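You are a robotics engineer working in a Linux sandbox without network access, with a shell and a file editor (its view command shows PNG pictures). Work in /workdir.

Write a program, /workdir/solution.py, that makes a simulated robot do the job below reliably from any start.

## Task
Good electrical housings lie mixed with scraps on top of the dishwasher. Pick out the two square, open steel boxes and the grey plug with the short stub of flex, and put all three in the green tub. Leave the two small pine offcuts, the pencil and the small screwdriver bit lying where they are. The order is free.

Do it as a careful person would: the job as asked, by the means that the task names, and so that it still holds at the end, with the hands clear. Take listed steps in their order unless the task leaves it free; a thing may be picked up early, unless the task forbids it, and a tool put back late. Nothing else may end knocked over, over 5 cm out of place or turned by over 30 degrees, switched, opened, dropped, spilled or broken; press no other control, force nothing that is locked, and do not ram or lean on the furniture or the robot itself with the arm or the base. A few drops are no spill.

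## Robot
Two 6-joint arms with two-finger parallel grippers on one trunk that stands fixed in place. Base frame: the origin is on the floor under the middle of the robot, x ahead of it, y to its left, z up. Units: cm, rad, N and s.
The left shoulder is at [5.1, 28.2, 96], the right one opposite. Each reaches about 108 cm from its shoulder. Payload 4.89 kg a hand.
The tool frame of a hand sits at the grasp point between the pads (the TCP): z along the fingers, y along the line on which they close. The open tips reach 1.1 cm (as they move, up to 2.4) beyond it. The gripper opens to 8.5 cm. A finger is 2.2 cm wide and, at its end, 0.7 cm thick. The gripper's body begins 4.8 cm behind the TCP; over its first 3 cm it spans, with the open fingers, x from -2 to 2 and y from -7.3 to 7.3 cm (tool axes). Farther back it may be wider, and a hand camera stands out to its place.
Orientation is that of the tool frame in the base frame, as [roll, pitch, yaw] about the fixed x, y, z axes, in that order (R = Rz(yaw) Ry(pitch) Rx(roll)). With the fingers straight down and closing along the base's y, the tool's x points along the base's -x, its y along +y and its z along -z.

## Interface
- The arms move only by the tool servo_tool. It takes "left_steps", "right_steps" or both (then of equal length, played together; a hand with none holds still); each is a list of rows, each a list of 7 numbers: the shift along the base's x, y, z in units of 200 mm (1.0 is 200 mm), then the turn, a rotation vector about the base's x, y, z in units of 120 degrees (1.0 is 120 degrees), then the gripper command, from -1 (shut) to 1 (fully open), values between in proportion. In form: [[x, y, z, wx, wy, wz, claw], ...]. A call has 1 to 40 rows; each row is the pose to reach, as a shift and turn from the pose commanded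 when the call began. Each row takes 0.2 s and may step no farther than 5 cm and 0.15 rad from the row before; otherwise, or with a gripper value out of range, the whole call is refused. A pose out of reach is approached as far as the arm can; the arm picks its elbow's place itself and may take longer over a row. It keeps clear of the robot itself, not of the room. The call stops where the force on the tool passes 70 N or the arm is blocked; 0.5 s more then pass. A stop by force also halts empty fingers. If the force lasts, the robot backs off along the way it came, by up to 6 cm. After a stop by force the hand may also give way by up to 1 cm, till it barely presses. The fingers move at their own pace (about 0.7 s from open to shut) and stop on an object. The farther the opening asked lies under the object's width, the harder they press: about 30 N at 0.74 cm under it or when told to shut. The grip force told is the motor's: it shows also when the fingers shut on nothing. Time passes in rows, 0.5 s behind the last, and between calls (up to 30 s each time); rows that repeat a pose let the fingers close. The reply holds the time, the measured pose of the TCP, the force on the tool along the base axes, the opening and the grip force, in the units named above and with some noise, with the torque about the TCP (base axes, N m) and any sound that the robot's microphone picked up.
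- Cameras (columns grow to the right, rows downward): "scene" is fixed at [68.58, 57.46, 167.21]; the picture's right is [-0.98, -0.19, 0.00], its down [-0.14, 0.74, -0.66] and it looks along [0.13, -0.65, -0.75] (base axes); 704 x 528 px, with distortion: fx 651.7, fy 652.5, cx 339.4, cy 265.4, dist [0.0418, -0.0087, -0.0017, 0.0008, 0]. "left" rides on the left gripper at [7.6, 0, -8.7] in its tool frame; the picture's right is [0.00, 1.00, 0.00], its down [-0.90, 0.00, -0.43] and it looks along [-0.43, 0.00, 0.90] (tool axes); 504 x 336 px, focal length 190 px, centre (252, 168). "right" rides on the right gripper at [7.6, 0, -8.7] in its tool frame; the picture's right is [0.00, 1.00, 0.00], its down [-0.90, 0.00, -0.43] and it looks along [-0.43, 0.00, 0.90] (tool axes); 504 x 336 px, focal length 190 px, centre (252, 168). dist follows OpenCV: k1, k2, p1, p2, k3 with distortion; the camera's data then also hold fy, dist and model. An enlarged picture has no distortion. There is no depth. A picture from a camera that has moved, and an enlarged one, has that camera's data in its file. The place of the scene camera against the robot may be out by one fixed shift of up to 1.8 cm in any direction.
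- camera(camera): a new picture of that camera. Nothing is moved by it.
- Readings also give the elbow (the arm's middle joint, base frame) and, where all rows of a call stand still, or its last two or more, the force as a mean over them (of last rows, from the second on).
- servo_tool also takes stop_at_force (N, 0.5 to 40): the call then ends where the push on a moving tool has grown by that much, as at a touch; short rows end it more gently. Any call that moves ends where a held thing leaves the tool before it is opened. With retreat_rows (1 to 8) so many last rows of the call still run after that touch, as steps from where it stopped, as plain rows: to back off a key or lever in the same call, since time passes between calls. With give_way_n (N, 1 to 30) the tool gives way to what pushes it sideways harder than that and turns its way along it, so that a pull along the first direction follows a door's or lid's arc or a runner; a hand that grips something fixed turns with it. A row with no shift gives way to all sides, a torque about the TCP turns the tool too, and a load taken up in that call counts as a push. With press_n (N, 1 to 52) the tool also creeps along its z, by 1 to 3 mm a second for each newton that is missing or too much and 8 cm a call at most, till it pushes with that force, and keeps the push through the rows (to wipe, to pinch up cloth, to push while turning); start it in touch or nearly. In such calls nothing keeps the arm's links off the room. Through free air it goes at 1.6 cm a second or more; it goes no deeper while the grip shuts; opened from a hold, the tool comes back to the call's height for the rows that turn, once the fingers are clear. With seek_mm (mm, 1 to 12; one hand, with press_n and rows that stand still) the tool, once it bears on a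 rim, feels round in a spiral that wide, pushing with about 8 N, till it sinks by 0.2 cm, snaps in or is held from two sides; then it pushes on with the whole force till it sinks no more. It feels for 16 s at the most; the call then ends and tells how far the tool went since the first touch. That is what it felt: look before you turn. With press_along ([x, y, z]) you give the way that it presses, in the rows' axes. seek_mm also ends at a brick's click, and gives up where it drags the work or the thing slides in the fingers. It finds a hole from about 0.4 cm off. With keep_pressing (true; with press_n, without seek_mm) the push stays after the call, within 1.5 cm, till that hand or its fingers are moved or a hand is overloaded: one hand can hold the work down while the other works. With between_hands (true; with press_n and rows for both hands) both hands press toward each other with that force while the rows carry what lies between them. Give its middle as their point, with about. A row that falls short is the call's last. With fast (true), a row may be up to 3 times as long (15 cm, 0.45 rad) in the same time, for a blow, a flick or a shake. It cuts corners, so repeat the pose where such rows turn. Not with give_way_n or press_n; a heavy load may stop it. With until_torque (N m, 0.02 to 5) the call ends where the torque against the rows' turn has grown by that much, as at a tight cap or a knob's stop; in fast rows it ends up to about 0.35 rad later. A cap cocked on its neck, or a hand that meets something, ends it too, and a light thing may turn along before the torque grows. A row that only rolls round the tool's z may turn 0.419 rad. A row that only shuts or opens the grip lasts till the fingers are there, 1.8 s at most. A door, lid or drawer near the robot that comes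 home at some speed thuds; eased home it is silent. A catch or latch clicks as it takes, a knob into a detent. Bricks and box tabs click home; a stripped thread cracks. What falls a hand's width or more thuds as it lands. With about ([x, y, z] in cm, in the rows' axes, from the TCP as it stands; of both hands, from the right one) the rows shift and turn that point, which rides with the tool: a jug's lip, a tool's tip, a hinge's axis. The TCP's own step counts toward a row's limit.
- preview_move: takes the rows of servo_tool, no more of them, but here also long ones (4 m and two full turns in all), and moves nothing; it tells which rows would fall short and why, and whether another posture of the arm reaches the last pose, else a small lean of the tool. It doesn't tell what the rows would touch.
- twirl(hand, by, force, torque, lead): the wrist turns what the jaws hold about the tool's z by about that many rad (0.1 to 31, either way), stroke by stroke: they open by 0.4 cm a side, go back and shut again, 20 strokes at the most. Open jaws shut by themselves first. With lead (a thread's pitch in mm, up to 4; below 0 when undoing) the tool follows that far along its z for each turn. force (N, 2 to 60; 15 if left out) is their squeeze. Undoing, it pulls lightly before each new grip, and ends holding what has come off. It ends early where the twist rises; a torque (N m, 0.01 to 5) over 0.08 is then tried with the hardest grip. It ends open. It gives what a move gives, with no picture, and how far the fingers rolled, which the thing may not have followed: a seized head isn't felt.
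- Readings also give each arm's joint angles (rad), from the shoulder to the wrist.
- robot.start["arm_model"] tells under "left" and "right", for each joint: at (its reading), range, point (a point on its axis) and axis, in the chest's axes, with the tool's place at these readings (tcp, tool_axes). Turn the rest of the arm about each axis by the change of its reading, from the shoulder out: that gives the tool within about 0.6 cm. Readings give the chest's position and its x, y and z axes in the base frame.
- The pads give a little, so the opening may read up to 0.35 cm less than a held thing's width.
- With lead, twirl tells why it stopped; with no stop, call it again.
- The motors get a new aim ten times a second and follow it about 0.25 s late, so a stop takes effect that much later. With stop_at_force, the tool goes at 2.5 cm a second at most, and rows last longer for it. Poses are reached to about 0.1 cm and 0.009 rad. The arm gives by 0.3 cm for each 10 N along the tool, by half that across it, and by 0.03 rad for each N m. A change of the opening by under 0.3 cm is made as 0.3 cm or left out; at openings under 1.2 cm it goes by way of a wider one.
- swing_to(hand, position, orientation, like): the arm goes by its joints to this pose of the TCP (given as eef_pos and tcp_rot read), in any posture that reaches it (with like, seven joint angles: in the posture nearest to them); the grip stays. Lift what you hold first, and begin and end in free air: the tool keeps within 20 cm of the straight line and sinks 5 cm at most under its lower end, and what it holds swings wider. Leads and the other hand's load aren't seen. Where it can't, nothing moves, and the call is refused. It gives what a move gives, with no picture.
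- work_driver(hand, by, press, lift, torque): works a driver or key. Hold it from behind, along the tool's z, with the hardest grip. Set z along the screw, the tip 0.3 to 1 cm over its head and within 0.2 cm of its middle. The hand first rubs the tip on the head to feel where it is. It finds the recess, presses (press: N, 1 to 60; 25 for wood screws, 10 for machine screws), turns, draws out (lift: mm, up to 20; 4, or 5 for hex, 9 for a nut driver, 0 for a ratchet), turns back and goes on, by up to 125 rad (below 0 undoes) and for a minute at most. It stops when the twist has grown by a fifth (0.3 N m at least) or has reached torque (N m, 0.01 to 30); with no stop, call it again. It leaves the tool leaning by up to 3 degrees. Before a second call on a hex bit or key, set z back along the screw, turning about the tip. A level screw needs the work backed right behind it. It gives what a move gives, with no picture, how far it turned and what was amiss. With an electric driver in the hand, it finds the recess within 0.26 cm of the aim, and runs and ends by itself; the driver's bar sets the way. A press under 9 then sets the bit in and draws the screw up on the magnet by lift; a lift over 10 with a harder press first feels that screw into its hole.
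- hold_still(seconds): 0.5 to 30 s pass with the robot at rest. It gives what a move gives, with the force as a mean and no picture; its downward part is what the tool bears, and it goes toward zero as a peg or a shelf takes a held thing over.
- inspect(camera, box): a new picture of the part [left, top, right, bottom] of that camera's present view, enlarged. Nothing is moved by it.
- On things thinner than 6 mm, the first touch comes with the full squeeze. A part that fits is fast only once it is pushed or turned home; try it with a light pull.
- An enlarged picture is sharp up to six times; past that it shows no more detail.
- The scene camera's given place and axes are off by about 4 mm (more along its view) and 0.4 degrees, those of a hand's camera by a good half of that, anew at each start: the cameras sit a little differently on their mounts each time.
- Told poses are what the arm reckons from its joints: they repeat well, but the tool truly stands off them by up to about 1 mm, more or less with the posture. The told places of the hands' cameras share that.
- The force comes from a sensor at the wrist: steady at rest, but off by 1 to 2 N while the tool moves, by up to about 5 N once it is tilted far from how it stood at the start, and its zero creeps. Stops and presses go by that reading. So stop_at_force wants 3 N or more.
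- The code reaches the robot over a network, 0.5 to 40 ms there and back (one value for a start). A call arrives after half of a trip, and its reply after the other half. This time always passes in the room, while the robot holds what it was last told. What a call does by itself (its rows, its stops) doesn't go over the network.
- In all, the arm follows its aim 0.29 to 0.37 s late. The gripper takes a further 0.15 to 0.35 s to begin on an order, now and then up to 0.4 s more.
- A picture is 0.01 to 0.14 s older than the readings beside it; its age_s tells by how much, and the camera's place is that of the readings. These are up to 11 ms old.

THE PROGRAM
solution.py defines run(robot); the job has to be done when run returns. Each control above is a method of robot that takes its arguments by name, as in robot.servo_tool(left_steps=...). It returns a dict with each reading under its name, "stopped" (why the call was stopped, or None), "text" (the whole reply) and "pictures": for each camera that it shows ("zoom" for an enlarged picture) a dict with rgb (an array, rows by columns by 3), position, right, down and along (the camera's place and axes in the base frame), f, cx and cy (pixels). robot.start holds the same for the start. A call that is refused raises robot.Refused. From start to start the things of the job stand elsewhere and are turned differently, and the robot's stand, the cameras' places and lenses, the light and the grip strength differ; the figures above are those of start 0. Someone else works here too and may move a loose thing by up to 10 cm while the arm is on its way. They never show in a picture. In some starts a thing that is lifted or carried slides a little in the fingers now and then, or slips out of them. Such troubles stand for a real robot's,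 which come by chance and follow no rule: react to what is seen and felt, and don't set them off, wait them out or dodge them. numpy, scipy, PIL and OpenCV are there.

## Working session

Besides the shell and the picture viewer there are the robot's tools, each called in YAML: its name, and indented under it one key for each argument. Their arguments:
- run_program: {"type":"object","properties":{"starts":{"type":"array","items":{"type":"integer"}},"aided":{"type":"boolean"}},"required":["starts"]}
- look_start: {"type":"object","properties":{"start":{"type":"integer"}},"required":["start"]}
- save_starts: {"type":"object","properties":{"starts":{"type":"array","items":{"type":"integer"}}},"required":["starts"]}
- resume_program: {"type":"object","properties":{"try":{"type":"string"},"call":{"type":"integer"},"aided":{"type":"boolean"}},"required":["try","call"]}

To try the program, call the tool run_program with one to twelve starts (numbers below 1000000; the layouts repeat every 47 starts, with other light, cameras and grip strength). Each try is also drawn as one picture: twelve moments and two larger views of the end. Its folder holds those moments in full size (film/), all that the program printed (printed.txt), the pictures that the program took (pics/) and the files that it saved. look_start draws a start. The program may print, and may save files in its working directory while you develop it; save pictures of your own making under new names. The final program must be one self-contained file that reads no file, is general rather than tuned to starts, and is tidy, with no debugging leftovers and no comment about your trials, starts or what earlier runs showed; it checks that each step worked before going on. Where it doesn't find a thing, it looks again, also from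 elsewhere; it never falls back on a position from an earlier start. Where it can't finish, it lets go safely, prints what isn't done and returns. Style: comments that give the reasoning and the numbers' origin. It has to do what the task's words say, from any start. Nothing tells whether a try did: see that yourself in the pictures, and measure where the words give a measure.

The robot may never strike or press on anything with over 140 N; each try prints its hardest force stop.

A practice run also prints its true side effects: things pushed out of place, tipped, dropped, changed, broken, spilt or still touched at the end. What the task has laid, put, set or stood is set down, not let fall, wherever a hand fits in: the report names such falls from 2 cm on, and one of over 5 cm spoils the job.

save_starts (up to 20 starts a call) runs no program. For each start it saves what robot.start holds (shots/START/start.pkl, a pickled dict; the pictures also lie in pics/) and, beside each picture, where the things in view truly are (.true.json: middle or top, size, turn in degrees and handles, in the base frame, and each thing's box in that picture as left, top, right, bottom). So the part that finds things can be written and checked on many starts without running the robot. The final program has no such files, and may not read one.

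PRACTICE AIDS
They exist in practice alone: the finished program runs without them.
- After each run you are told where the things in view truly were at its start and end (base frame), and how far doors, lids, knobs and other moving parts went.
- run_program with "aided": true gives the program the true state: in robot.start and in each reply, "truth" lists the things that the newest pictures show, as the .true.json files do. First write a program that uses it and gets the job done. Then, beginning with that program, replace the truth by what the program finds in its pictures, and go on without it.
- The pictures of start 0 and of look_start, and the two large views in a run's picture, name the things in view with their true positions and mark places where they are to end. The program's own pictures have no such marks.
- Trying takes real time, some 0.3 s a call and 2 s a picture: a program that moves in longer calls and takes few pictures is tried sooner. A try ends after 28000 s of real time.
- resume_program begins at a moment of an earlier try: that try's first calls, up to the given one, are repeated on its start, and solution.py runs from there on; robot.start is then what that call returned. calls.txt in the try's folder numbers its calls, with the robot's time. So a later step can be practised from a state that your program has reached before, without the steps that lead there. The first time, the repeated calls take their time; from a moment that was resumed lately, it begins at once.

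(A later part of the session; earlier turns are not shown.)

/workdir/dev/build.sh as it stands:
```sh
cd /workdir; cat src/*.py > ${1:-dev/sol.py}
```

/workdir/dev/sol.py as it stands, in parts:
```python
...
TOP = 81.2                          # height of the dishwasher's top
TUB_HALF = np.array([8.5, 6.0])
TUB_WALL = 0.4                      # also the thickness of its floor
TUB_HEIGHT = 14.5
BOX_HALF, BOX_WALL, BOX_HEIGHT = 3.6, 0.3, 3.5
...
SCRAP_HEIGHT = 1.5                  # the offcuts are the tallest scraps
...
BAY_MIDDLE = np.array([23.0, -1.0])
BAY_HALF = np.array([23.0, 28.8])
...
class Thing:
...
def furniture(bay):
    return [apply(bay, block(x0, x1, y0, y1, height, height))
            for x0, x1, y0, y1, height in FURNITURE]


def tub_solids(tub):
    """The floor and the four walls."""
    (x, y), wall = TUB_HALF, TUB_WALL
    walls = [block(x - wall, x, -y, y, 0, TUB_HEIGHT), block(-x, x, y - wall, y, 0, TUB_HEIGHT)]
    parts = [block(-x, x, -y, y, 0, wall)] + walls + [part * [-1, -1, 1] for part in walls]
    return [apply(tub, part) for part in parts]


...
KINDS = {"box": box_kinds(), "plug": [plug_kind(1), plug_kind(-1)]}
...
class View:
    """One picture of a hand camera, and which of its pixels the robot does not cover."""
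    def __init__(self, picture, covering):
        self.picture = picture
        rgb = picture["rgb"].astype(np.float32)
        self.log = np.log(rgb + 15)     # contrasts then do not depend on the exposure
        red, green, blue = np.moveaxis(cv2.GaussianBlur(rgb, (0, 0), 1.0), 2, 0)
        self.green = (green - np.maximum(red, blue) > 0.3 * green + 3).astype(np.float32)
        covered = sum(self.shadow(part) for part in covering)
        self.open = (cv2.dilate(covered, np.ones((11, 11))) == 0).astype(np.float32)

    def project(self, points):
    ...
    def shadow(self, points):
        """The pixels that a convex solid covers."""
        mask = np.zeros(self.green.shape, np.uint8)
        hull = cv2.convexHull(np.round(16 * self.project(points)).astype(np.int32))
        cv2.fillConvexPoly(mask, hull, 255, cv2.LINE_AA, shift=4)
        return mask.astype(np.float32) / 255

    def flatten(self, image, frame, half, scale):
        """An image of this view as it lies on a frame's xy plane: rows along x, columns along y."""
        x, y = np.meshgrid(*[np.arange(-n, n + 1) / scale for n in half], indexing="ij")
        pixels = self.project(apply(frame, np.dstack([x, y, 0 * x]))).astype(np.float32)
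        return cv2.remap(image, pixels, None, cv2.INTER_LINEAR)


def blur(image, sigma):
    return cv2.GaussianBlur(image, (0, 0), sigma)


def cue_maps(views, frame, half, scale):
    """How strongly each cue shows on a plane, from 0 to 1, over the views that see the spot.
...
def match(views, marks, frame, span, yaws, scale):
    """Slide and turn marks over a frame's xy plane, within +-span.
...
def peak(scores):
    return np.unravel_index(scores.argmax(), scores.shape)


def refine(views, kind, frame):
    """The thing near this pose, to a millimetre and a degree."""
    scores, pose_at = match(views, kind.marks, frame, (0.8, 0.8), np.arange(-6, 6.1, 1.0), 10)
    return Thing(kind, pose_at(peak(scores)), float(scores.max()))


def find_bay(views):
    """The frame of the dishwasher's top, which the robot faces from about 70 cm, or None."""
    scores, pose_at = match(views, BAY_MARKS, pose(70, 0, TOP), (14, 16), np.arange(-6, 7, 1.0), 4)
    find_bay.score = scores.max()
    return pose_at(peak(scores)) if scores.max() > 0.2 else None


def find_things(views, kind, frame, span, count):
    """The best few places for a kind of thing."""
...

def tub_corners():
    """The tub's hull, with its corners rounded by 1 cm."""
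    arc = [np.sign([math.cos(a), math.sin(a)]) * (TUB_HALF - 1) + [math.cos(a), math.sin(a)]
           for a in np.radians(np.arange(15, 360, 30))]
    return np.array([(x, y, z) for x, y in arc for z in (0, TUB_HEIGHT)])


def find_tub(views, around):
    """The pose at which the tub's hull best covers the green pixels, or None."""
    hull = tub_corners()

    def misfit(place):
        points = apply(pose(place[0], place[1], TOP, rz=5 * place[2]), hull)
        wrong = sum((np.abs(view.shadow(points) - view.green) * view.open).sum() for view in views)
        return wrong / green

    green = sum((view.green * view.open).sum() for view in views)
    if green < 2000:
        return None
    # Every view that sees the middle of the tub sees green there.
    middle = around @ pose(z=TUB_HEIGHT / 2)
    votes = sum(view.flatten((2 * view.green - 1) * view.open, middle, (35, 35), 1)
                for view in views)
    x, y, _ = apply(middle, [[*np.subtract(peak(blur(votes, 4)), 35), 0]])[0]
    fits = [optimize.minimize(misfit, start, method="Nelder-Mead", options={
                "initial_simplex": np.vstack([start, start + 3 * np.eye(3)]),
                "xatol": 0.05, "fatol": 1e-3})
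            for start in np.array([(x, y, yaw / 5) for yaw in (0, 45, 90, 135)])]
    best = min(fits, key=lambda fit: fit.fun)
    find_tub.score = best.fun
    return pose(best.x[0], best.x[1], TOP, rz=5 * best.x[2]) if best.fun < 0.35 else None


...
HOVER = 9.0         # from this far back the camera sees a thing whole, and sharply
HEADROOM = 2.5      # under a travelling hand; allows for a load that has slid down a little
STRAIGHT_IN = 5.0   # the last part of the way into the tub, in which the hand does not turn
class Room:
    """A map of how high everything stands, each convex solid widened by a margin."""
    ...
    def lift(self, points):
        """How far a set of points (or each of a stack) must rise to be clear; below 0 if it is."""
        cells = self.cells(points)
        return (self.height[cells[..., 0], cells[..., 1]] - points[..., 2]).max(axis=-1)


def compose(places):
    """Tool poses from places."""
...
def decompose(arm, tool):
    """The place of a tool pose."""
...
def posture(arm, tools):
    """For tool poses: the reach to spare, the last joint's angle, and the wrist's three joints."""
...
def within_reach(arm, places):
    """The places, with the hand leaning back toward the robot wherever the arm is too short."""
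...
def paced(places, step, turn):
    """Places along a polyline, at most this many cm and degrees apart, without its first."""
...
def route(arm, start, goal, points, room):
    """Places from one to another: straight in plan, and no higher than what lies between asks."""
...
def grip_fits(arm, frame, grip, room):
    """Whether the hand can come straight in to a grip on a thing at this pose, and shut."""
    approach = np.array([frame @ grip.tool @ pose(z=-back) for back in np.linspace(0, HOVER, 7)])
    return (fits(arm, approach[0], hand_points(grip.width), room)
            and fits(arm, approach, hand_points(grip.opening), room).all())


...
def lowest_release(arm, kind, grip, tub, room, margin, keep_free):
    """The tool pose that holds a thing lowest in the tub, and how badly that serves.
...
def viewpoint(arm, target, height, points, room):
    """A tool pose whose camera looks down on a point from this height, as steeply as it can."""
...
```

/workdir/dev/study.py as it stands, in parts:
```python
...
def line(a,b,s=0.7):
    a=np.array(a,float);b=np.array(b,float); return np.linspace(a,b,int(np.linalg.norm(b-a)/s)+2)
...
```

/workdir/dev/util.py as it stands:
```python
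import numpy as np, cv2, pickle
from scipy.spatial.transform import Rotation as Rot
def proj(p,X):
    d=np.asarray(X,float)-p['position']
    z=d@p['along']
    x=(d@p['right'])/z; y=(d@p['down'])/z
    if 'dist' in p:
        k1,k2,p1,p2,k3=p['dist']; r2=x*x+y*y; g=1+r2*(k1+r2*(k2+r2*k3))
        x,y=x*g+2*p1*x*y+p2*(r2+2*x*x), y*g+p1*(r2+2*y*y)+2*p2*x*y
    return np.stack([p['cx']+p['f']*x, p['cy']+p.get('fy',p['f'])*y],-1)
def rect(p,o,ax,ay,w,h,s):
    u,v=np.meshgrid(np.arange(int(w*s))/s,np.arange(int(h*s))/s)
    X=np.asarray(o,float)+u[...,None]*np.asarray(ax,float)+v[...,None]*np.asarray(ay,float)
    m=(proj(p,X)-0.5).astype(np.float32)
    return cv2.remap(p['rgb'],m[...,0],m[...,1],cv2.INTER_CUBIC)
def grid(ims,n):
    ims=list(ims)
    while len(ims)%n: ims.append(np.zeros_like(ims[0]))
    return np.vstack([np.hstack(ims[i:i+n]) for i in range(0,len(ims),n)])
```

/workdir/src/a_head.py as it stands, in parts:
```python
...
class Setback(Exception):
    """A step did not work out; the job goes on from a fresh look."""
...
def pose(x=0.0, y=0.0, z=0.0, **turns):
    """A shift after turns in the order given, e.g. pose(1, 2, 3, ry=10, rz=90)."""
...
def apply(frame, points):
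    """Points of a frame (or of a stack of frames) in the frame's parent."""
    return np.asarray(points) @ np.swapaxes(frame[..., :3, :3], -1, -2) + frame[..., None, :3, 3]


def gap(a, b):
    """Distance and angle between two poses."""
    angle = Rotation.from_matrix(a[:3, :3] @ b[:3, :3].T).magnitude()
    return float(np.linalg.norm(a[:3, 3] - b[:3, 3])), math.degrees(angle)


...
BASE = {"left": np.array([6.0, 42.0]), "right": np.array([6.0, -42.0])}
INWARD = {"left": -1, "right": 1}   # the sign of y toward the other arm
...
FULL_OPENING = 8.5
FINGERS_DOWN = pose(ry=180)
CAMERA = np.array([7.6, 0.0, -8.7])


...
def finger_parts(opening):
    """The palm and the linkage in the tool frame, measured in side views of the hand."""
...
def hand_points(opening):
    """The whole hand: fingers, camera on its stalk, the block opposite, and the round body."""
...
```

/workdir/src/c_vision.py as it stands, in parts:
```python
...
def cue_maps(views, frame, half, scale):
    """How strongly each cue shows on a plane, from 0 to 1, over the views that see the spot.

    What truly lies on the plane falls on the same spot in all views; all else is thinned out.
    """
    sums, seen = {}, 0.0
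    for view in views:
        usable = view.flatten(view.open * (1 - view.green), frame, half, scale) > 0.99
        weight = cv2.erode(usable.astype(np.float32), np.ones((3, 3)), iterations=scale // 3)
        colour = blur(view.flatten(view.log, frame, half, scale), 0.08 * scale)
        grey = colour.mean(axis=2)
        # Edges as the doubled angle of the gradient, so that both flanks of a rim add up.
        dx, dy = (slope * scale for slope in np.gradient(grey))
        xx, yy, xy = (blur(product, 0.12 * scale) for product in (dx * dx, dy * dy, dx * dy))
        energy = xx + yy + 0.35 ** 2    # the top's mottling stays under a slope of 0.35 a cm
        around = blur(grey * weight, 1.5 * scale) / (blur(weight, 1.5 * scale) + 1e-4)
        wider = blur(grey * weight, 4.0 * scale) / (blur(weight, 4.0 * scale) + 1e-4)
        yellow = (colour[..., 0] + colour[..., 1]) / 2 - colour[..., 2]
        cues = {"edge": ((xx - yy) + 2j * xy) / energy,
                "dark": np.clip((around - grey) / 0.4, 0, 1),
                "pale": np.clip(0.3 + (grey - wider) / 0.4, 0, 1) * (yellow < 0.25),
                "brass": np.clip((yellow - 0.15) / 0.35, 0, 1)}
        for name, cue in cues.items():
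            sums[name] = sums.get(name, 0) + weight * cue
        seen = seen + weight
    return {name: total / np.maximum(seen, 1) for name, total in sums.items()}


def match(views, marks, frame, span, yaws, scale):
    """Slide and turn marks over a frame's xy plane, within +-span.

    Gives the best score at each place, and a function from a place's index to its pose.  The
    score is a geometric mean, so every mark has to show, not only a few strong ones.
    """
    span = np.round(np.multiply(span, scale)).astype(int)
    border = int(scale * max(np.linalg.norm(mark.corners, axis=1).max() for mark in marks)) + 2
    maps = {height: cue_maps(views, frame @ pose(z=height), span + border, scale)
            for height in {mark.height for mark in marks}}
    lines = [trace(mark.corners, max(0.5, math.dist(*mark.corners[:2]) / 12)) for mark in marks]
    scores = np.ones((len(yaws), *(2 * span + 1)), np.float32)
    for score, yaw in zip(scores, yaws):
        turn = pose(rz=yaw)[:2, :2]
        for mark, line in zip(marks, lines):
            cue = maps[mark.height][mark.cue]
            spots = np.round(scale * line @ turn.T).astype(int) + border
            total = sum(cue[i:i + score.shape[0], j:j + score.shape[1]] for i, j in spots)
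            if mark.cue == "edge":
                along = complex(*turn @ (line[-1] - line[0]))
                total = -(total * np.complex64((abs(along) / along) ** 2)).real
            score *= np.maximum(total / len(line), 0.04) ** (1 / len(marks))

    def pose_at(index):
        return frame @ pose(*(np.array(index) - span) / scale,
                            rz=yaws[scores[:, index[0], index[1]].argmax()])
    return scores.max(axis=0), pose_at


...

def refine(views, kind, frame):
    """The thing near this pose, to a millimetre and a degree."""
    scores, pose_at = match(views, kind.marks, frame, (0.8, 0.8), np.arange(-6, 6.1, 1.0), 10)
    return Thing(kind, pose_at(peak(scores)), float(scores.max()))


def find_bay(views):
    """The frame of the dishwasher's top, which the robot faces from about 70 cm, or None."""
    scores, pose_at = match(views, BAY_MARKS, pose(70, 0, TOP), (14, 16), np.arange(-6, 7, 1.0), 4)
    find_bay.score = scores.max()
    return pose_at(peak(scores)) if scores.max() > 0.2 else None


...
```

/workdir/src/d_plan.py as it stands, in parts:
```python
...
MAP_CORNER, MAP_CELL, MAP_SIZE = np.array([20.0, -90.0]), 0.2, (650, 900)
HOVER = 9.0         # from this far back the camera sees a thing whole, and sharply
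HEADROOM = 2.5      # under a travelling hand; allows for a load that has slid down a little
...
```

```bash
cd /workdir && python - <<'E'
p='/workdir/src/c_vision.py'; s=open(p).read()
s=s.replace('''        covered = sum(self.shadow(part) for part in covering)
        self.open = (cv2.dilate(covered, np.ones((11, 11))) == 0).astype(np.float32)
''','''        self.open = np.ones_like(self.green)
        self.hide(covering)

    def hide(self, solids):
        """Leave out the pixels of these solids, and a rim round them."""
        for solid in solids:
            self.open *= cv2.dilate(self.shadow(solid), np.ones((11, 11))) == 0
''')
s=s.replace('''    find_bay.score = scores.max()
''','').replace('''    find_tub.score = best.fun
''','')
s=s.replace('''def tub_corners():
    """The tub's hull, with its corners rounded by 1 cm."""
    arc = [np.sign([math.cos(a), math.sin(a)]) * (TUB_HALF - 1) + [math.cos(a), math.sin(a)]
           for a in np.radians(np.arange(15, 360, 30))]
    return np.array([(x, y, z) for x, y in arc for z in (0, TUB_HEIGHT)])
''','''def patches(mask, scale, height):
    """The blots of a flattened mask as solids of this height, without specks under 1 cm across."""
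    outlines, _ = cv2.findContours(mask.astype(np.uint8), cv2.RETR_EXTERNAL,
                                   cv2.CHAIN_APPROX_SIMPLE)
    middle = (np.array(mask.shape) - 1) / 2
    return [np.insert((outline[:, 0, ::-1] - middle) / scale, 2, height, axis=1)
            for outline in outlines if cv2.minEnclosingCircle(outline)[1] > 0.5 * scale]


def find_scraps(views, bay):
    """Whatever shows outlines or the colour of pine on the top, as solids."""
    frame = bay @ pose(*BAY_MIDDLE)
    cues = cue_maps(views, frame @ pose(z=SCRAP_HEIGHT / 2), (5 * (BAY_HALF - 2)).astype(int), 5)
    mask = (np.abs(cues["edge"]) > 0.4) | (cues["brass"] > 0.5)
    return [apply(frame, solid) for solid in patches(mask, 5, SCRAP_HEIGHT)]


def tub_corners():
    """The tub's hull: the foot, then the mouth, with the corners rounded by 1 cm."""
    ways = np.array([(math.cos(a), math.sin(a)) for a in np.radians(np.arange(15, 360, 30))])
    return np.array([(*(np.sign(way) * (TUB_HALF - 1 - inset) + way), z)
                     for z, inset in ((0, 0.4), (TUB_HEIGHT, 0)) for way in ways])
''')
s+='''

def tub_inside(view, tub):
    """How far from green the inside of the tub looks at the height of a box's rim, 0 to 1."""
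    half = (5 * (TUB_HALF - TUB_WALL)).astype(int)
    frame = tub @ pose(z=TUB_WALL + BOX_HEIGHT)
    red, green, blue = np.moveaxis(blur(view.flatten(view.log, frame, half, 5), 1.5), 2, 0)
    return np.clip(1 - (green - np.maximum(red, blue)) / 0.6, 0, 1)
'''
open(p,'w').write(s)
E
cat > src/e_job.py <<'E'

# ---------------------------------------------------------------------------- moving

TOUCH = 4.0         # above the force sensor's noise in motion, and far too little to harm
FREE_STEP, LOADED_STEP, NEAR_STEP, TOUCH_STEP = 4.0, 2.0, 0.5, 0.2      # cm a row
TURN_STEP = 6.0     # a row may turn by 8.6 degrees
CALL_ROWS = 24      # so that one call turns by less than half a turn


class Hand:
    """One arm: its moves, its camera and what it holds."""

    def __init__(self, robot, arm):
        self.robot, self.arm, self.reading = robot, arm, robot.start
        self.opening = FULL_OPENING
        self.kind = self.grip = None
        self.rest = pose(48, -25 * INWARD[arm], 118) @ FINGERS_DOWN

    def read(self, name):
        return self.reading[f"{self.arm}_{name}"]

    @property
    def tool(self):
        tool = pose(*self.read("eef_pos"))
        tool[:3, :3] = Rotation.from_euler("xyz", self.read("tcp_rot")).as_matrix()
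        return tool

    @property
    def load(self):
        """The held thing's solids in the tool frame."""
        return [apply(np.linalg.inv(self.grip.tool), part) for part in self.kind.parts] \
            if self.kind else []

    @property
    def bulk(self):
        """All that travels with the tool, whatever the opening."""
        return np.vstack([hand_points(0), hand_points(FULL_OPENING), *self.load])

    def play(self, tools, **guard):
        """Send tool poses as rows; gives the reason for a stop, or None."""
        start, claw = self.tool, 2 * self.opening / FULL_OPENING - 1
        rows = [[*(tool[:3, 3] - start[:3, 3]) / 20,
                 *np.degrees(Rotation.from_matrix(tool[:3, :3] @ start[:3, :3].T).as_rotvec())
                 / 120, claw] for tool in tools]
        self.reading = self.robot.servo_tool(**{f"{self.arm}_steps": np.array(rows).tolist()},
                                             **guard)
        stopped = self.reading["stopped"]
        if self.kind and (self.read("width") < self.grip.width / 2
                          or "left the tool" in (stopped or "")):
            name, self.kind = self.kind.name, None
            raise Setback(f"the {name} slipped from the {self.arm} hand")
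        return stopped

    def follow(self, places, step, **guard):
        fine = paced(np.vstack([decompose(self.arm, self.tool), places]), 0.5, 2.0)
        path = np.vstack([decompose(self.arm, self.tool), within_reach(self.arm, fine)])
        tools = compose(paced(path, step, TURN_STEP))
        for first in range(0, len(tools), CALL_ROWS):
            rows = tools[first:first + CALL_ROWS]
            stopped = self.play([*rows, rows[-1]], **guard)     # the last row lets the arm settle
            if stopped:
                return stopped
        return None

    def go(self, places, step):
        """Move through free air."""
        stopped = self.follow(places, step)
        if stopped or gap(self.tool, compose(places)[-1])[0] > 1.0:
            raise Setback(f"the {self.arm} hand did not get where it was sent ({stopped})")

    def straight(self, tool, step):
        self.go(decompose(self.arm, tool), step)

    def feel(self, tool, step):
        """Move straight to a pose, but only till something is touched; tells whether it was."""
        return bool(self.follow(decompose(self.arm, tool), step, stop_at_force=TOUCH))

    def set_opening(self, opening):
        self.opening = opening
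        self.play([self.tool] * 3)

    def let_go(self):
        self.kind = None
        self.set_opening(self.grip.release)

    def look(self, box=None):
        """A view of the hand's camera; with a box, of that part enlarged."""
        if box is None:
            picture = self.robot.camera(camera=self.arm)["pictures"][self.arm]
        else:
            picture = self.robot.inspect(camera=self.arm, box=box)["pictures"]["zoom"]
        covering = finger_parts(self.read("width")) + self.load
        return View(picture, [apply(self.tool, part) for part in covering])

    def look_at(self, point, radius):
        """An enlarged view of a ball round a point."""
        camera = self.tool @ pose(*CAMERA) @ CAMERA_AXES
        x, y, depth = apply(np.linalg.inv(camera), [point])[0]
        half = np.array([1.5, 1]) * min(PICTURE_HALF[1], FOCAL_LENGTH * radius / depth)
        middle = np.clip(PICTURE_HALF + FOCAL_LENGTH * np.array([x, y]) / depth,
                         half, 2 * PICTURE_HALF - half)
        return self.look([int(edge) for edge in (*(middle - half), *(middle + half))])


# ---------------------------------------------------------------------------- the job

WANTED = ["box", "box", "plug"]     # the light plug goes in last, on top
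SURE = 0.5          # a match of a thing scores above 0.6, of anything else below 0.4
EASY_GRIP = 1.1     # a grip of the first choice, pitched by 20 degrees at most
MAX_STEPS = 30


class Job:
    def __init__(self, robot):
        self.hands = [Hand(robot, arm) for arm in BASE]
        self.bay = self.tub = self.inside = None
        self.things, self.scraps, self.contents = [], [], []
        self.missing = list(WANTED)
        self.surveyed = False
        self.fruitless = 0

    # ------------------------------------------------------------------ getting about

    def solids(self, but=None):
        solids = [solid for thing in self.things if thing is not but for solid in thing.solids]
        if self.bay is not None:
            solids += furniture(self.bay)
        if self.tub is not None:
            solids += tub_solids(self.tub) + [apply(self.tub, part) for part in self.contents]
        return solids

    def wide_room(self):
        return Room(self.solids(), 2.0, TOP + SCRAP_HEIGHT)

    def travel(self, hand, goal):
        """Take a hand somewhere, after the other one has left the top."""
        for other in self.hands:
            if other is not hand and goal is not hand.rest and gap(other.tool, other.rest)[0] > 10:
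                self.travel(other, other.rest)
        ends = [decompose(hand.arm, tool) for tool in (hand.tool, goal)]
        hand.go(route(hand.arm, *ends, hand.bulk, self.wide_room()),
                LOADED_STEP if hand.kind else FREE_STEP)

    @property
    def placer(self):
        """The hand that reaches into the tub."""
        return min(self.hands, key=lambda hand: np.linalg.norm(BASE[hand.arm] - self.tub[:2, 3]))

    # ------------------------------------------------------------------ looking

    def survey(self):
        """Find all anew, from two places over each half of the top."""
        views = []
        for hand in sorted(self.hands, key=lambda hand: hand.arm != "right"):
            hand.opening, inward = FULL_OPENING, INWARD[hand.arm]
            for x, y, z, lean in ((72, 17, 116, 4), (88, 14, 113, 22)):
                self.travel(hand, pose(x, -inward * y, z, ry=-lean) @ FINGERS_DOWN)
                views.append(hand.look([84 + 30 * inward, 0, 420 + 30 * inward, 224]))
        if self.bay is None:
            self.bay = find_bay(views)
            if self.bay is None:
                raise Setback("the dishwasher's top is not seen")
        middle = self.bay @ pose(*BAY_MIDDLE)
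        tub = find_tub(views, middle)
        if tub is None:
            raise Setback("the tub is not seen")
        self.set_tub(tub)
        for view in views:
            view.hide([apply(tub, tub_corners()[12:])])     # what lies in the tub is done with
        self.things = []
        for name in KINDS:
            usual, *others = KINDS[name]
            for kinds in ([usual], others):
                found = [thing for kind in kinds
                         for thing in find_things(views, kind, middle, BAY_HALF - 1.5,
                                                  WANTED.count(name))]
                print("  survey", name, [(round(t.score, 2), *np.round(t.pose[:2, 3], 1).tolist()) for t in found])
                for thing in sorted(found, key=lambda thing: -thing.score):
                    if (thing.score > SURE and self.count(name) < WANTED.count(name)
                            and all(gap(thing.pose, other.pose)[0] > 4 for other in self.things)):
                        self.things.append(thing)
                if self.count(name) >= self.missing.count(name):
                    break
            self.missing += [name] * (self.count(name) - self.missing.count(name))
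        for view in views:
            view.hide([solid for thing in self.things for solid in thing.solids]
                      + [apply(tub, tub_corners())])
        self.scraps = find_scraps(views, self.bay)
        self.surveyed = True

    def count(self, name):
        return sum(thing.kind.name == name for thing in self.things)

    def set_tub(self, tub):
        """Take a new pose of the tub; its ends look alike, so keep them as they were named."""
        turned = self.tub is not None and gap(tub, self.tub)[1] > 90
        self.tub = tub @ pose(rz=180) if turned else tub

    def look_at_tub(self):
        """Measure the tub from above with the camera of the hand that has to fit in."""
        hand = self.placer
        for _ in range(3):
            mouth = apply(self.tub, [(0, 0, TUB_HEIGHT)])[0]
            self.travel(hand, viewpoint(hand.arm, mouth, 18, hand.bulk, self.wide_room()))
            view = hand.look_at(mouth, 15)
            tub = find_tub([view], self.tub)
            if tub is None:
                break
            shift = gap(tub, self.tub)[0]
            self.set_tub(tub)
            print("  tub", np.round(tub[:2, 3], 1), round(shift, 1))
            if shift < 2.5:
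                return view
        raise Setback("the tub is not where it stood")

    def look_into_tub(self):
        """Note what lies in the tub; tells how many square cm look different from last time."""
        self.placer.opening = FULL_OPENING
        view = self.look_at_tub()
        before, self.inside = self.inside, tub_inside(view, self.tub)
        self.contents = patches(self.inside > 0.5, 5, TUB_WALL + BOX_HEIGHT)
        change = 0 if before is None else (np.abs(self.inside - before) > 0.25).sum() / 25
        print("  inside", (self.inside > 0.5).sum() / 25, change)
        return change

    # ------------------------------------------------------------------ handling

    def best_grip(self, hand, thing):
        """The cheapest grip that fits and its cost, with an addition if it is a tight fit."""
        solids = self.solids(but=thing)
        tight, roomy = Room(solids, 0.5), Room(solids + self.scraps, 1.2)
        costs = {}
        for grip in thing.kind.grips:
            if grip_fits(hand.arm, thing.pose, grip, tight):
                twist = posture(hand.arm, thing.pose @ grip.tool)[1]
                costs[grip] = (grip.cost + abs(twist) / 2000
                               + 0.6 * (not grip_fits(hand.arm, thing.pose, grip, roomy)))
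        return min(costs.items(), key=lambda item: item[1], default=(None, math.inf))

    def pick(self, hand, thing, grip):
        name = thing.kind.name
        hand.opening = grip.opening
        self.travel(hand, thing.pose @ grip.tool @ pose(z=-HOVER))
        view = hand.look_at(thing.pose[:3, 3], 12)
        scores, pose_at = match([view], thing.kind.marks, thing.pose, (2, 2), range(-15, 16, 5), 5)
        seen = refine([view], thing.kind, pose_at(peak(scores)))
        print("  close", name, round(seen.score, 2), np.round(seen.pose[:2, 3], 1), np.round(gap(seen.pose, thing.pose), 1))
        if seen.score < SURE:
            raise Setback(f"the {name} is not where it lay")
        thing.pose = seen.pose
        if not grip_fits(hand.arm, thing.pose, grip, Room(self.solids(but=thing), 0.3)):
            return False
        goal = thing.pose @ grip.tool
        hand.straight(goal @ pose(z=-5), LOADED_STEP)
        touched = hand.feel(goal, NEAR_STEP)
        if touched and gap(hand.tool, goal)[0] > 0.7:
            hand.straight(goal @ pose(z=-HOVER), LOADED_STEP)
            raise Setback(f"the fingers met something on the way to the {name}")
        hand.set_opening(0)
        print("  shut", hand.read("width"), hand.read("finger_force"), hand.read("wrist_force"), touched)
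        if not max(grip.width - 0.6, grip.width / 2) < hand.read("width") < grip.width + 0.6:
            hand.set_opening(grip.opening)
            hand.straight(goal @ pose(z=-HOVER), LOADED_STEP)
            raise Setback(f"the fingers did not close on the {name}")
        hand.kind, hand.grip = thing.kind, grip
        self.things.remove(thing)
        hand.straight(pose(z=2) @ hand.tool, NEAR_STEP)
        print("  lifted", hand.read("width"), hand.read("finger_force"), hand.read("wrist_force"))
        return True

    def lay_down(self, hand):
        """Lay the held thing on a free spot where the placing hand has a good grip on it."""
        kind, grip, placer = hand.kind, hand.grip, self.placer
        spots = np.array(list(itertools.product(np.arange(4, 44, 2), np.arange(-26, 26, 2),
                                                range(0, 360, 20))), float)
        frames = self.bay @ compose(np.insert(spots, [2, 2, 2], 0, axis=1)) @ FINGERS_DOWN
        cheapest = min(other.cost for other in kind.grips)
        easy = [other for other in kind.grips if other.cost == cheapest]
        outline = np.vstack(kind.parts + [[(0, 0, 0)]]) * [1, 1, 0] + [0, 0, 0.1]
        now = decompose(hand.arm, hand.tool)
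        costs = (np.linalg.norm(frames[:, :2, 3] - BASE[placer.arm], axis=1).clip(84)
                 + 0.3 * np.linalg.norm(frames[:, :2, 3] - now[:2], axis=1)
                 + 0.02 * np.abs(posture(hand.arm, frames @ grip.tool)[1] - now[5]))
        hand_room = Room(self.solids() + self.scraps, 1.2)
        for margin in (3.0, 1.5, 0.5):
            free = Room(self.solids() + self.scraps, margin).lift(apply(frames, outline)) <= 0
            free &= posture(hand.arm, frames @ grip.tool)[0] >= 0
            for frame in frames[free][np.argsort(costs[free])]:
                if (grip_fits(hand.arm, frame, grip, hand_room)
                        and any(grip_fits(placer.arm, frame, other, hand_room) for other in easy)):
                    break
            else:
                continue
            break
        else:
            raise Setback(f"there is no free spot for the {kind.name}")
        goal = frame @ grip.tool
        print("  lay", np.round(frame[:2, 3], 1), margin)
        self.travel(hand, pose(z=SCRAP_HEIGHT + HEADROOM) @ goal)
        hand.feel(pose(z=-0.3) @ goal, TOUCH_STEP)
        print("  laid at", round(hand.tool[2, 3] - goal[2, 3], 2), hand.read("wrist_force"))
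        hand.let_go()
        self.things.insert(0, Thing(kind, frame, 1.0))
        hand.straight(hand.tool @ pose(z=-HOVER), LOADED_STEP)

    def put_in_tub(self, hand):
        kind, grip = hand.kind, hand.grip
        keep_free = 2 * BOX_HALF + 0.6 if self.missing.count("box") > 1 else 0
        self.look_at_tub()
        room = Room(self.solids(), 0.6)
        goal, cost = lowest_release(hand.arm, kind, grip, self.tub, room, 0.6, keep_free)
        load = np.vstack(hand.load)
        lowest = apply(goal, load)[:, 2].min()
        entry = decompose(hand.arm, pose(z=TOP + TUB_HEIGHT + HEADROOM - lowest) @ goal)
        self.travel(hand, compose(within_reach(hand.arm, [entry]))[0])
        touched = (hand.feel(pose(z=STRAIGHT_IN) @ goal, NEAR_STEP)
                   or hand.feel(goal, TOUCH_STEP))
        print("  in tub", round(cost, 1), "lowest", round(lowest - TOP - TUB_WALL, 1), "short", round(hand.tool[2, 3] - goal[2, 3], 1), touched,
              np.round(decompose(hand.arm, goal)), hand.read("wrist_force"))
        hand.let_go()
        hand.go([decompose(hand.arm, pose(z=STRAIGHT_IN) @ goal), entry], 1.0)
        self.look_into_tub()
        self.missing.remove(kind.name)

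    def fetch(self, thing):
        """Pick a thing up, and put it in the tub or at least nearer to the placing hand."""
        placer = self.placer
        options = {hand: self.best_grip(hand, thing) for hand in self.hands}
        direct = options[placer][1] <= min(grip.cost for grip in thing.kind.grips) + EASY_GRIP
        hand = placer if direct else min(options, key=lambda hand: options[hand][1])
        grip, cost = options[hand]
        print("fetch", thing.kind.name, hand.arm, direct, round(cost, 2))
        if grip is None:
            raise Setback(f"no hand can grip the {thing.kind.name}")
        if self.pick(hand, thing, grip):
            if direct:
                self.put_in_tub(hand)
            else:
                self.lay_down(hand)

    def step(self):
        """Do the next part of the job; tells whether all is done."""
        if not self.surveyed:
            self.survey()
            if self.inside is None:
                self.look_into_tub()
        elif self.things:
            self.fetch(self.things[0])
        else:
            self.survey()
            return not self.things
        return False


def run(robot):
    job = Job(robot)
    for _ in range(MAX_STEPS):
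        try:
            if job.step():
                break
        except Setback as setback:
            print(f"Setback: {setback}.")
            job.surveyed = False
            if any(hand.kind for hand in job.hands):
                return
    for hand in job.hands:
        job.travel(hand, hand.rest)
    print("missing", job.missing)
E
python - <<'E'
p='/workdir/src/a_head.py'; s=open(p).read()
s=s.replace('''CAMERA = np.array([7.6, 0.0, -8.7])
''','''CAMERA = np.array([7.6, 0.0, -8.7])  # in the tool frame, as are its right, down and along
CAMERA_AXES = pose(rz=90, ry=-25.5)
FOCAL_LENGTH, PICTURE_HALF = 190.0, np.array([252, 168])
''')
open(p,'w').write(s)
E
bash dev/build.sh; bash dev/build.sh solution.py; cd dev && python -c "
from sol import *
print(np.round(CAMERA_AXES,2))
print(np.round(compose([[1,2,0,0,0,30]])@FINGERS_DOWN,2))
T=pose(80,10,90,ry=-30,rz=40)@pose(rz=100)@FINGERS_DOWN
p=decompose('left',T);print(p,gap(compose(p)[0],T),posture('left',T)[:2])
"
```

```text
[[ 0.   -0.9  -0.43  0.  ]
 [ 1.    0.    0.    0.  ]
 [ 0.   -0.43  0.9   0.  ]
 [ 0.    0.    0.    1.  ]]
[[[ 0.87 -0.5  -0.    1.  ]
  [ 0.5   0.87 -0.    2.  ]
  [ 0.    0.    1.    0.  ]
  [ 0.    0.    0.    1.  ]]]
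[ 80.          10.          90.          19.28362829 -22.98133329
 140.        ] (0.0, 7.857182771628764e-15) (np.float64(14.703909501853062), np.float64(157.8205531295544))
```

run_program:
  starts: [0]

```text
start 0: the program ran to its end; ended at 379 s after 184 calls; force stops 0; side effects: none; picture: runs/010_start0/film.png
truly, at the start (base frame, cm): single steel back box middle [85.0, 13.4, 82.9], turned 98.0 degrees; green tub middle [102.1, 16.9, 88.4], turned -7.0 degrees; single steel back box middle [93.4, -11.8, 82.9], turned 93.0 degrees; plug with a flex stub middle [81.3, -15.1, 82.4], turned 146.0 degrees
truly, at the end (base frame, cm): single steel back box middle [85.0, 13.4, 82.9], turned 98.0 degrees; green tub middle [102.1, 16.9, 88.4], turned -7.0 degrees; single steel back box middle [93.4, -11.8, 82.9], turned 93.0 degrees; plug with a flex stub middle [81.3, -15.1, 82.4], turned 146.0 degrees
truly, parts that move: built-in dishwasher program dial turns from 0 (shut) to 240 (open) degrees: 0 at the start, 0 to 0 on the way, 0 at the end
4), (0.7, 93.4, -11.8)]
  survey plug [(0.61, 80.2, -18.4)]
fetch box left True 0.04
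  close box 0.45 [85.  13.4] [0.1 5. ]
Setback: the box is not where it lay.
  survey box [(0.8, 85.0, 13.4), (0.66, 93.6, -11.8)]
  survey plug [(0.6, 80.2, -18.4)]
fetch box left True 0.04
  close box 0.45 [85.  13.5] [0.2 0. ]
Setback: the box is not where it lay.
  survey box [(0.82, 85.0, 13.4), (0.66, 93.6, -11.8)]
  survey plug [(0.6, 80.3, -18.5)]
fetch box left True 0.04
  close box 0.45 [85.1 13.3] [0.1 1. ]
Setback: the box is not where it lay.
  survey box [(0.82, 85.0, 13.4), (0.68, 93.4, -11.8)]
  survey plug [(0.6, 80.2, -18.4)]
fetch box left True 0.04
  close box 0.45 [85.1 13.3] [0.1 3. ]
Setback: the box is not where it lay.
  survey box [(0.82, 85.0, 13.4), (0.69, 93.4, -11.8)]
  survey plug [(0.61, 80.2, -18.4)]
fetch box left True 0.04
  close box 0.45 [85.1 13.3] [0.1 2. ]
Setback: the box is not where it lay.
  survey box [(0.82, 85.0, 13.4), (0.66, 93.4, -11.8)]
  survey plug [(0.6, 80.3, -18.5)]
fetch box left True 0.04
  close box 0.45 [84.9 13.5] [0.2 1. ]
Setback: the box is not where it lay.
  survey box [(0.83, 85.0, 13.4), (0.7, 93.4, -11.8)]
  survey plug [(0.61, 80.2, -18.4)]
fetch box left True 0.04
  close box 0.45 [84.9 13.5] [0.2 0. ]
Setback: the box is not where it lay.
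  survey box [(0.82, 85.0, 13.4), (0.68, 93.4, -11.8)]
  survey plug [(0.6, 80.2, -18.4)]
fetch box left True 0.04
  close box 0.46 [85.2 13.3] [0.1 1. ]
Setback: the box is not where it lay.
  survey box [(0.81, 85.0, 13.4), (0.65, 93.4, -11.8)]
  survey plug [(0.61, 80.2, -18.4)]
fetch box left True 0.04
  close box 0.45 [85.  13.5] [0.2 1. ]
Setback: the box is not where it lay.
  survey box [(0.81, 85.0, 13.4), (0.68, 93.4, -11.8)]
  survey plug [(0.6, 80.2, -18.4)]
fetch box left True 0.04
  close box 0.45 [85.  13.5] [0.2 1. ]
Setback: the box is not where it lay.
  survey box [(0.81, 85.1, 13.3), (0.67, 93.4, -11.8)]
  survey plug [(0.59, 80.2, -18.4)]
fetch box left True 0.04
  close box 0.45 [85.  13.5] [0.3 0. ]
Setback: the box is not where it lay.
  survey box [(0.82, 85.0, 13.4), (0.65, 93.4, -11.8)]
  survey plug [(0.59, 80.2, -18.4)]
fetch box left True 0.04
  close box 0.46 [85.  13.5] [0.2 0. ]
Setback: the box is not where it lay.
  survey box [(0.82, 85.0, 13.4), (0.66, 93.4, -11.8)]
  survey plug [(0.6, 80.2, -18.4)]
fetch box left True 0.04
  close box 0.45 [85.1 13.3] [0.1 1. ]
Setback: the box is not where it lay.
missing ['box', 'box', 'plug']
```

```bash
cd /workdir && head -12 runs/010_start0/printed.txt; ls runs/010_start0/pics | head -24; python - <<'E'
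import sys; sys.path.insert(0,'dev')
import cv2,glob
from util import grid
fs=sorted(glob.glob('runs/010_start0/pics/*_zoom.png'))
cv2.imwrite('dev/v.png',grid([cv2.imread(f) for f in fs[:6]],3))
E
cat runs/010_start0/pics/$(ls runs/010_start0/pics | grep zoom.json | head -1)
```

```text
  survey box [(0.82, 85.0, 13.4), (0.67, 93.4, -11.8)]
  survey plug [(0.61, 80.2, -18.4)]
  tub [102.   17.1] 0.3
  inside 2.36 0
fetch box left True 0.04
  close box 0.45 [85.  13.4] [0. 1.]
Setback: the box is not where it lay.
  survey box [(0.81, 85.0, 13.3), (0.68, 93.4, -11.8)]
  survey plug [(0.61, 80.2, -18.4)]
fetch box left True 0.04
  close box 0.45 [85.1 13.3] [0.1 1. ]
Setback: the box is not where it lay.
000_left.json
000_left.png
000_right.json
000_right.png
000_scene.json
000_scene.png
002_zoom.json
002_zoom.png
004_zoom.json
004_zoom.png
008_zoom.json
008_zoom.png
010_zoom.json
010_zoom.png
013_zoom.json
013_zoom.png
017_zoom.json
017_zoom.png
021_zoom.json
021_zoom.png
023_zoom.json
023_zoom.png
027_zoom.json
027_zoom.png
{"position": [63.73, -17.04, 124.09], "right": [0.0017, 1.0, 0.0043], "down": [0.8702, -0.0037, 0.4928], "along": [0.4928, 0.003, -0.8702], "f": 284.7, "cx": 207.0, "cy": 252.0, "age_s": 0.032}
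```

View /workdir/dev/v.png

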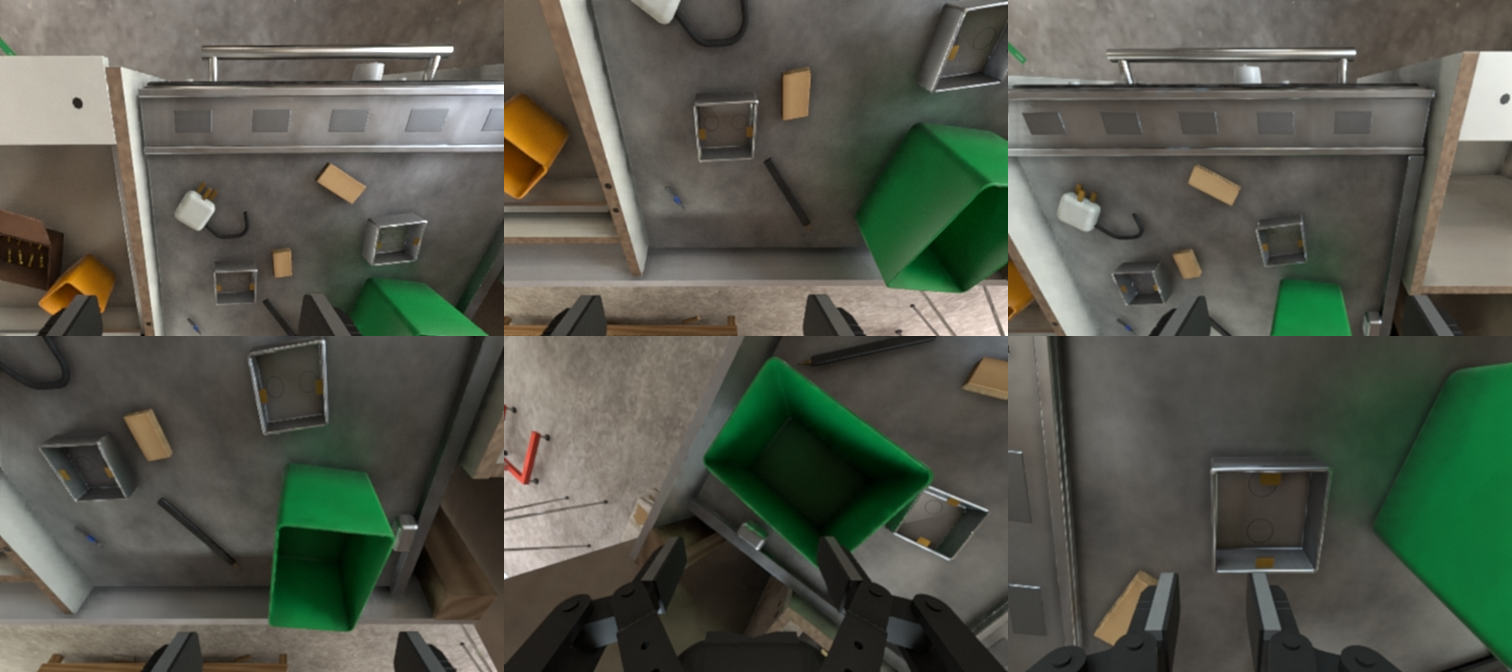

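```bash
cd /workdir && python - <<'E'
p='/workdir/src/c_vision.py'; s=open(p).read()
s=s.replace('''    return {name: total / np.maximum(seen, 1) for name, total in sums.items()}
''','''    cues = {name: total / np.maximum(seen, 1) for name, total in sums.items()}
    return {**cues, "unseen": np.maximum(1 - seen, 0)}
''')
s=s.replace('''def match(views, marks, frame, span, yaws, scale):''','''def match(views, marks, frame, span, yaws, scale, unseen=0.0):''')
s=s.replace('''    score is a geometric mean, so every mark has to show, not only a few strong ones.
''','''    score is a geometric mean, so every mark has to show, not only a few strong ones.  Parts
    that no view sees score as given by "unseen".
''')
s=s.replace('''            spots = np.round(scale * line @ turn.T).astype(int) + border
            total = sum(cue[i:i + score.shape[0], j:j + score.shape[1]] for i, j in spots)
            if mark.cue == "edge":
                along = complex(*turn @ (line[-1] - line[0]))
                total = -(total * np.complex64((abs(along) / along) ** 2)).real
''','''            if mark.cue == "edge":
                along = complex(*turn @ (line[-1] - line[0]))
                cue = -(cue * np.complex64((abs(along) / along) ** 2)).real
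            cue = cue + unseen * maps[mark.height]["unseen"]
            spots = np.round(scale * line @ turn.T).astype(int) + border
            total = sum(cue[i:i + score.shape[0], j:j + score.shape[1]] for i, j in spots)
''')
s=s.replace('''def refine(views, kind, frame):
    """The thing near this pose, to a millimetre and a degree."""
    scores, pose_at = match(views, kind.marks, frame, (0.8, 0.8), np.arange(-6, 6.1, 1.0), 10)
''','''def refine(views, kind, frame, unseen=0.0):
    """The thing near this pose, to a millimetre and a degree."""
    scores, pose_at = match(views, kind.marks, frame, (0.8, 0.8), range(-6, 7), 10, unseen)
''')
s=s.replace('''def find_bay(views):''','''def find_again(view, kind, frame):
    """The thing within 2 cm and 20 degrees of this pose; the fingers may cover some of it."""
    scores, pose_at = match([view], kind.marks, frame, (2, 2), range(-15, 16, 5), 5, 0.4)
    return refine([view], kind, pose_at(peak(scores)), 0.4)


def find_bay(views):''')
open(p,'w').write(s)
p='/workdir/src/e_job.py'; s=open(p).read()
s=s.replace('''        view = hand.look_at(thing.pose[:3, 3], 12)
        scores, pose_at = match([view], thing.kind.marks, thing.pose, (2, 2), range(-15, 16, 5), 5)
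        seen = refine([view], thing.kind, pose_at(peak(scores)))
''','''        seen = find_again(hand.look_at(thing.pose[:3, 3], 12), thing.kind, thing.pose)
''').replace("MAX_STEPS = 30","MAX_STEPS = 12")
open(p,'w').write(s)
p='/workdir/src/d_plan.py'; s=open(p).read()
s=s.replace("HOVER = 9.0   ","HOVER = 10.5  ")
open(p,'w').write(s)
E
bash dev/build.sh; bash dev/build.sh solution.py
```

```text
(no output)
```

run_program:
  starts: [0]

```text
start 0: the program ran to its end; ended at 281 s after 113 calls; force stops 0; side effects: appliance plug is still touched; picture: runs/011_start0/film.png
truly, at the start (base frame, cm): single steel back box middle [85.0, 13.4, 82.9], turned 98.0 degrees; green tub middle [102.1, 16.9, 88.4], turned -7.0 degrees; single steel back box middle [93.4, -11.8, 82.9], turned 93.0 degrees; plug with a flex stub middle [81.3, -15.1, 82.4], turned 146.0 degrees
truly, at the end (base frame, cm): single steel back box middle [106.7, 10.7, 83.3], turned -176.0 degrees; green tub middle [107.4, 11.5, 88.4], turned -8.0 degrees; single steel back box middle [105.0, 11.7, 86.8], turned -11.0 degrees; plug with a flex stub middle [105.1, 4.0, 105.0], turned 48.0 degrees; carpenter pencil middle [105.5, -0.9, 81.5], turned 35.0 degrees; pine offcut middle [76.0, 3.3, 81.9], turned 60.0 degrees
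truly, parts that move: built-in dishwasher program dial turns from 0 (shut) to 240 (open) degrees: 0 at the start, 0 to 0 on the way, 0 at the end; built-in dishwasher door turns from 0 (shut) to 88 (open) degrees: -0 at the start, -0 to -0 on the way, -0 at the end; built-in dishwasher power button slides from 0 (shut) to 2 (open) mm: -0 at the start, -0 to -0 on the way, -0 at the end; top peninsula drawer slides from 0 (shut) to 400 (open) mm: 0 at the start, 0 to 0 on the way, 0 at the end
  survey box [(0.83, 85.1, 13.3), (0.65, 93.4, -11.8)]
  survey plug [(0.59, 80.2, -18.7)]
  tub [102.   17.1] 0.4
  inside 2.52 0
fetch box left True 0.04
  close box 0.89 [85.1 13.6] [0.3 0. ]
  shut 0.29 25.5 [0.1, -0.2, -0.1] False
  lifted 0.29 25.4 [0.3, 0.3, -1.7]
Setback: the box slipped from the left hand.
  survey box [(0.8, 87.8, 12.7), (0.68, 93.4, -11.8)]
  survey plug [(0.59, 80.1, -18.4)]
fetch box left True 0.04
  close box 0.9 [88.1 12.9] [0.4 0. ]
  shut 0.29 25.2 [0.0, -0.6, -0.8] False
  lifted 0.29 25.6 [0.0, 0.3, -1.6]
  tub [107.7  11.8] 0.4
  in tub 10.3 lowest 5.7 short -0.0 False [103.  10.  95. -26. -29. -12.] [0.7, -1.9, -3.2]
Setback: the tub is not where it stood.
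  survey box [(0.69, 93.4, -11.8), (0.22, 91.6, -6.3)]
  survey box [(0.67, 93.4, -11.8), (0.22, 79.2, -17.4), (0.29, 74.3, 30.3), (0.27, 90.8, -13.4)]
  survey plug [(0.61, 80.2, -18.4)]
fetch box right False 0.54
  close box 0.92 [ 93.6 -12. ] [0.3 2. ]
  shut 0.29 24.9 [-0.4, -0.1, 1.7] False
  lifted 0.29 25.0 [-0.3, 0.5, -0.3]
  lay [79.2 19.8] 1.5
  laid at -0.01 [0.0, 0.2, 1.9]
fetch box left True 0.04
  close box 0.86 [79.3 19.9] [0.2 1. ]
  shut 0.29 25.6 [0.0, 0.5, -0.3] False
  lifted 0.29 25.2 [-0.2, -0.1, -1.8]
  tub [107.6  11.7] 0.2
  in tub 10.8 lowest 7.3 short 0.0 False [103.  15.  95.   1. -35. -10.] [0.1, -1.1, -3.6]
Setback: the tub is not where it stood.
  survey box [(0.22, 74.7, 4.8), (0.19, 79.3, -17.4)]
  survey box [(0.22, 79.3, -17.4), (0.18, 74.3, 4.9), (0.3, 74.3, 30.3), (0.23, 104.0, 29.2)]
  survey plug [(0.62, 80.2, -18.4)]
fetch plug right False 0.62
  close plug 0.87 [ 79.8 -18.6] [0.4 1. ]
  shut 5.12 30.4 [0.0, 0.9, 0.6] False
  lifted 5.12 29.9 [0.2, 0.5, -1.0]
  lay [ 77.2 -10.2] 0.5
  laid at 0.05 [0.8, 0.6, 0.6]
fetch plug left True 0.0
  close plug 0.9 [ 77.7 -10.1] [0.5 3. ]
  shut 4.99 29.4 [0.5, 0.5, -1.1] False
  lifted 4.99 29.7 [0.4, -0.5, -1.6]
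Setback: the tub is not where it stood.
```

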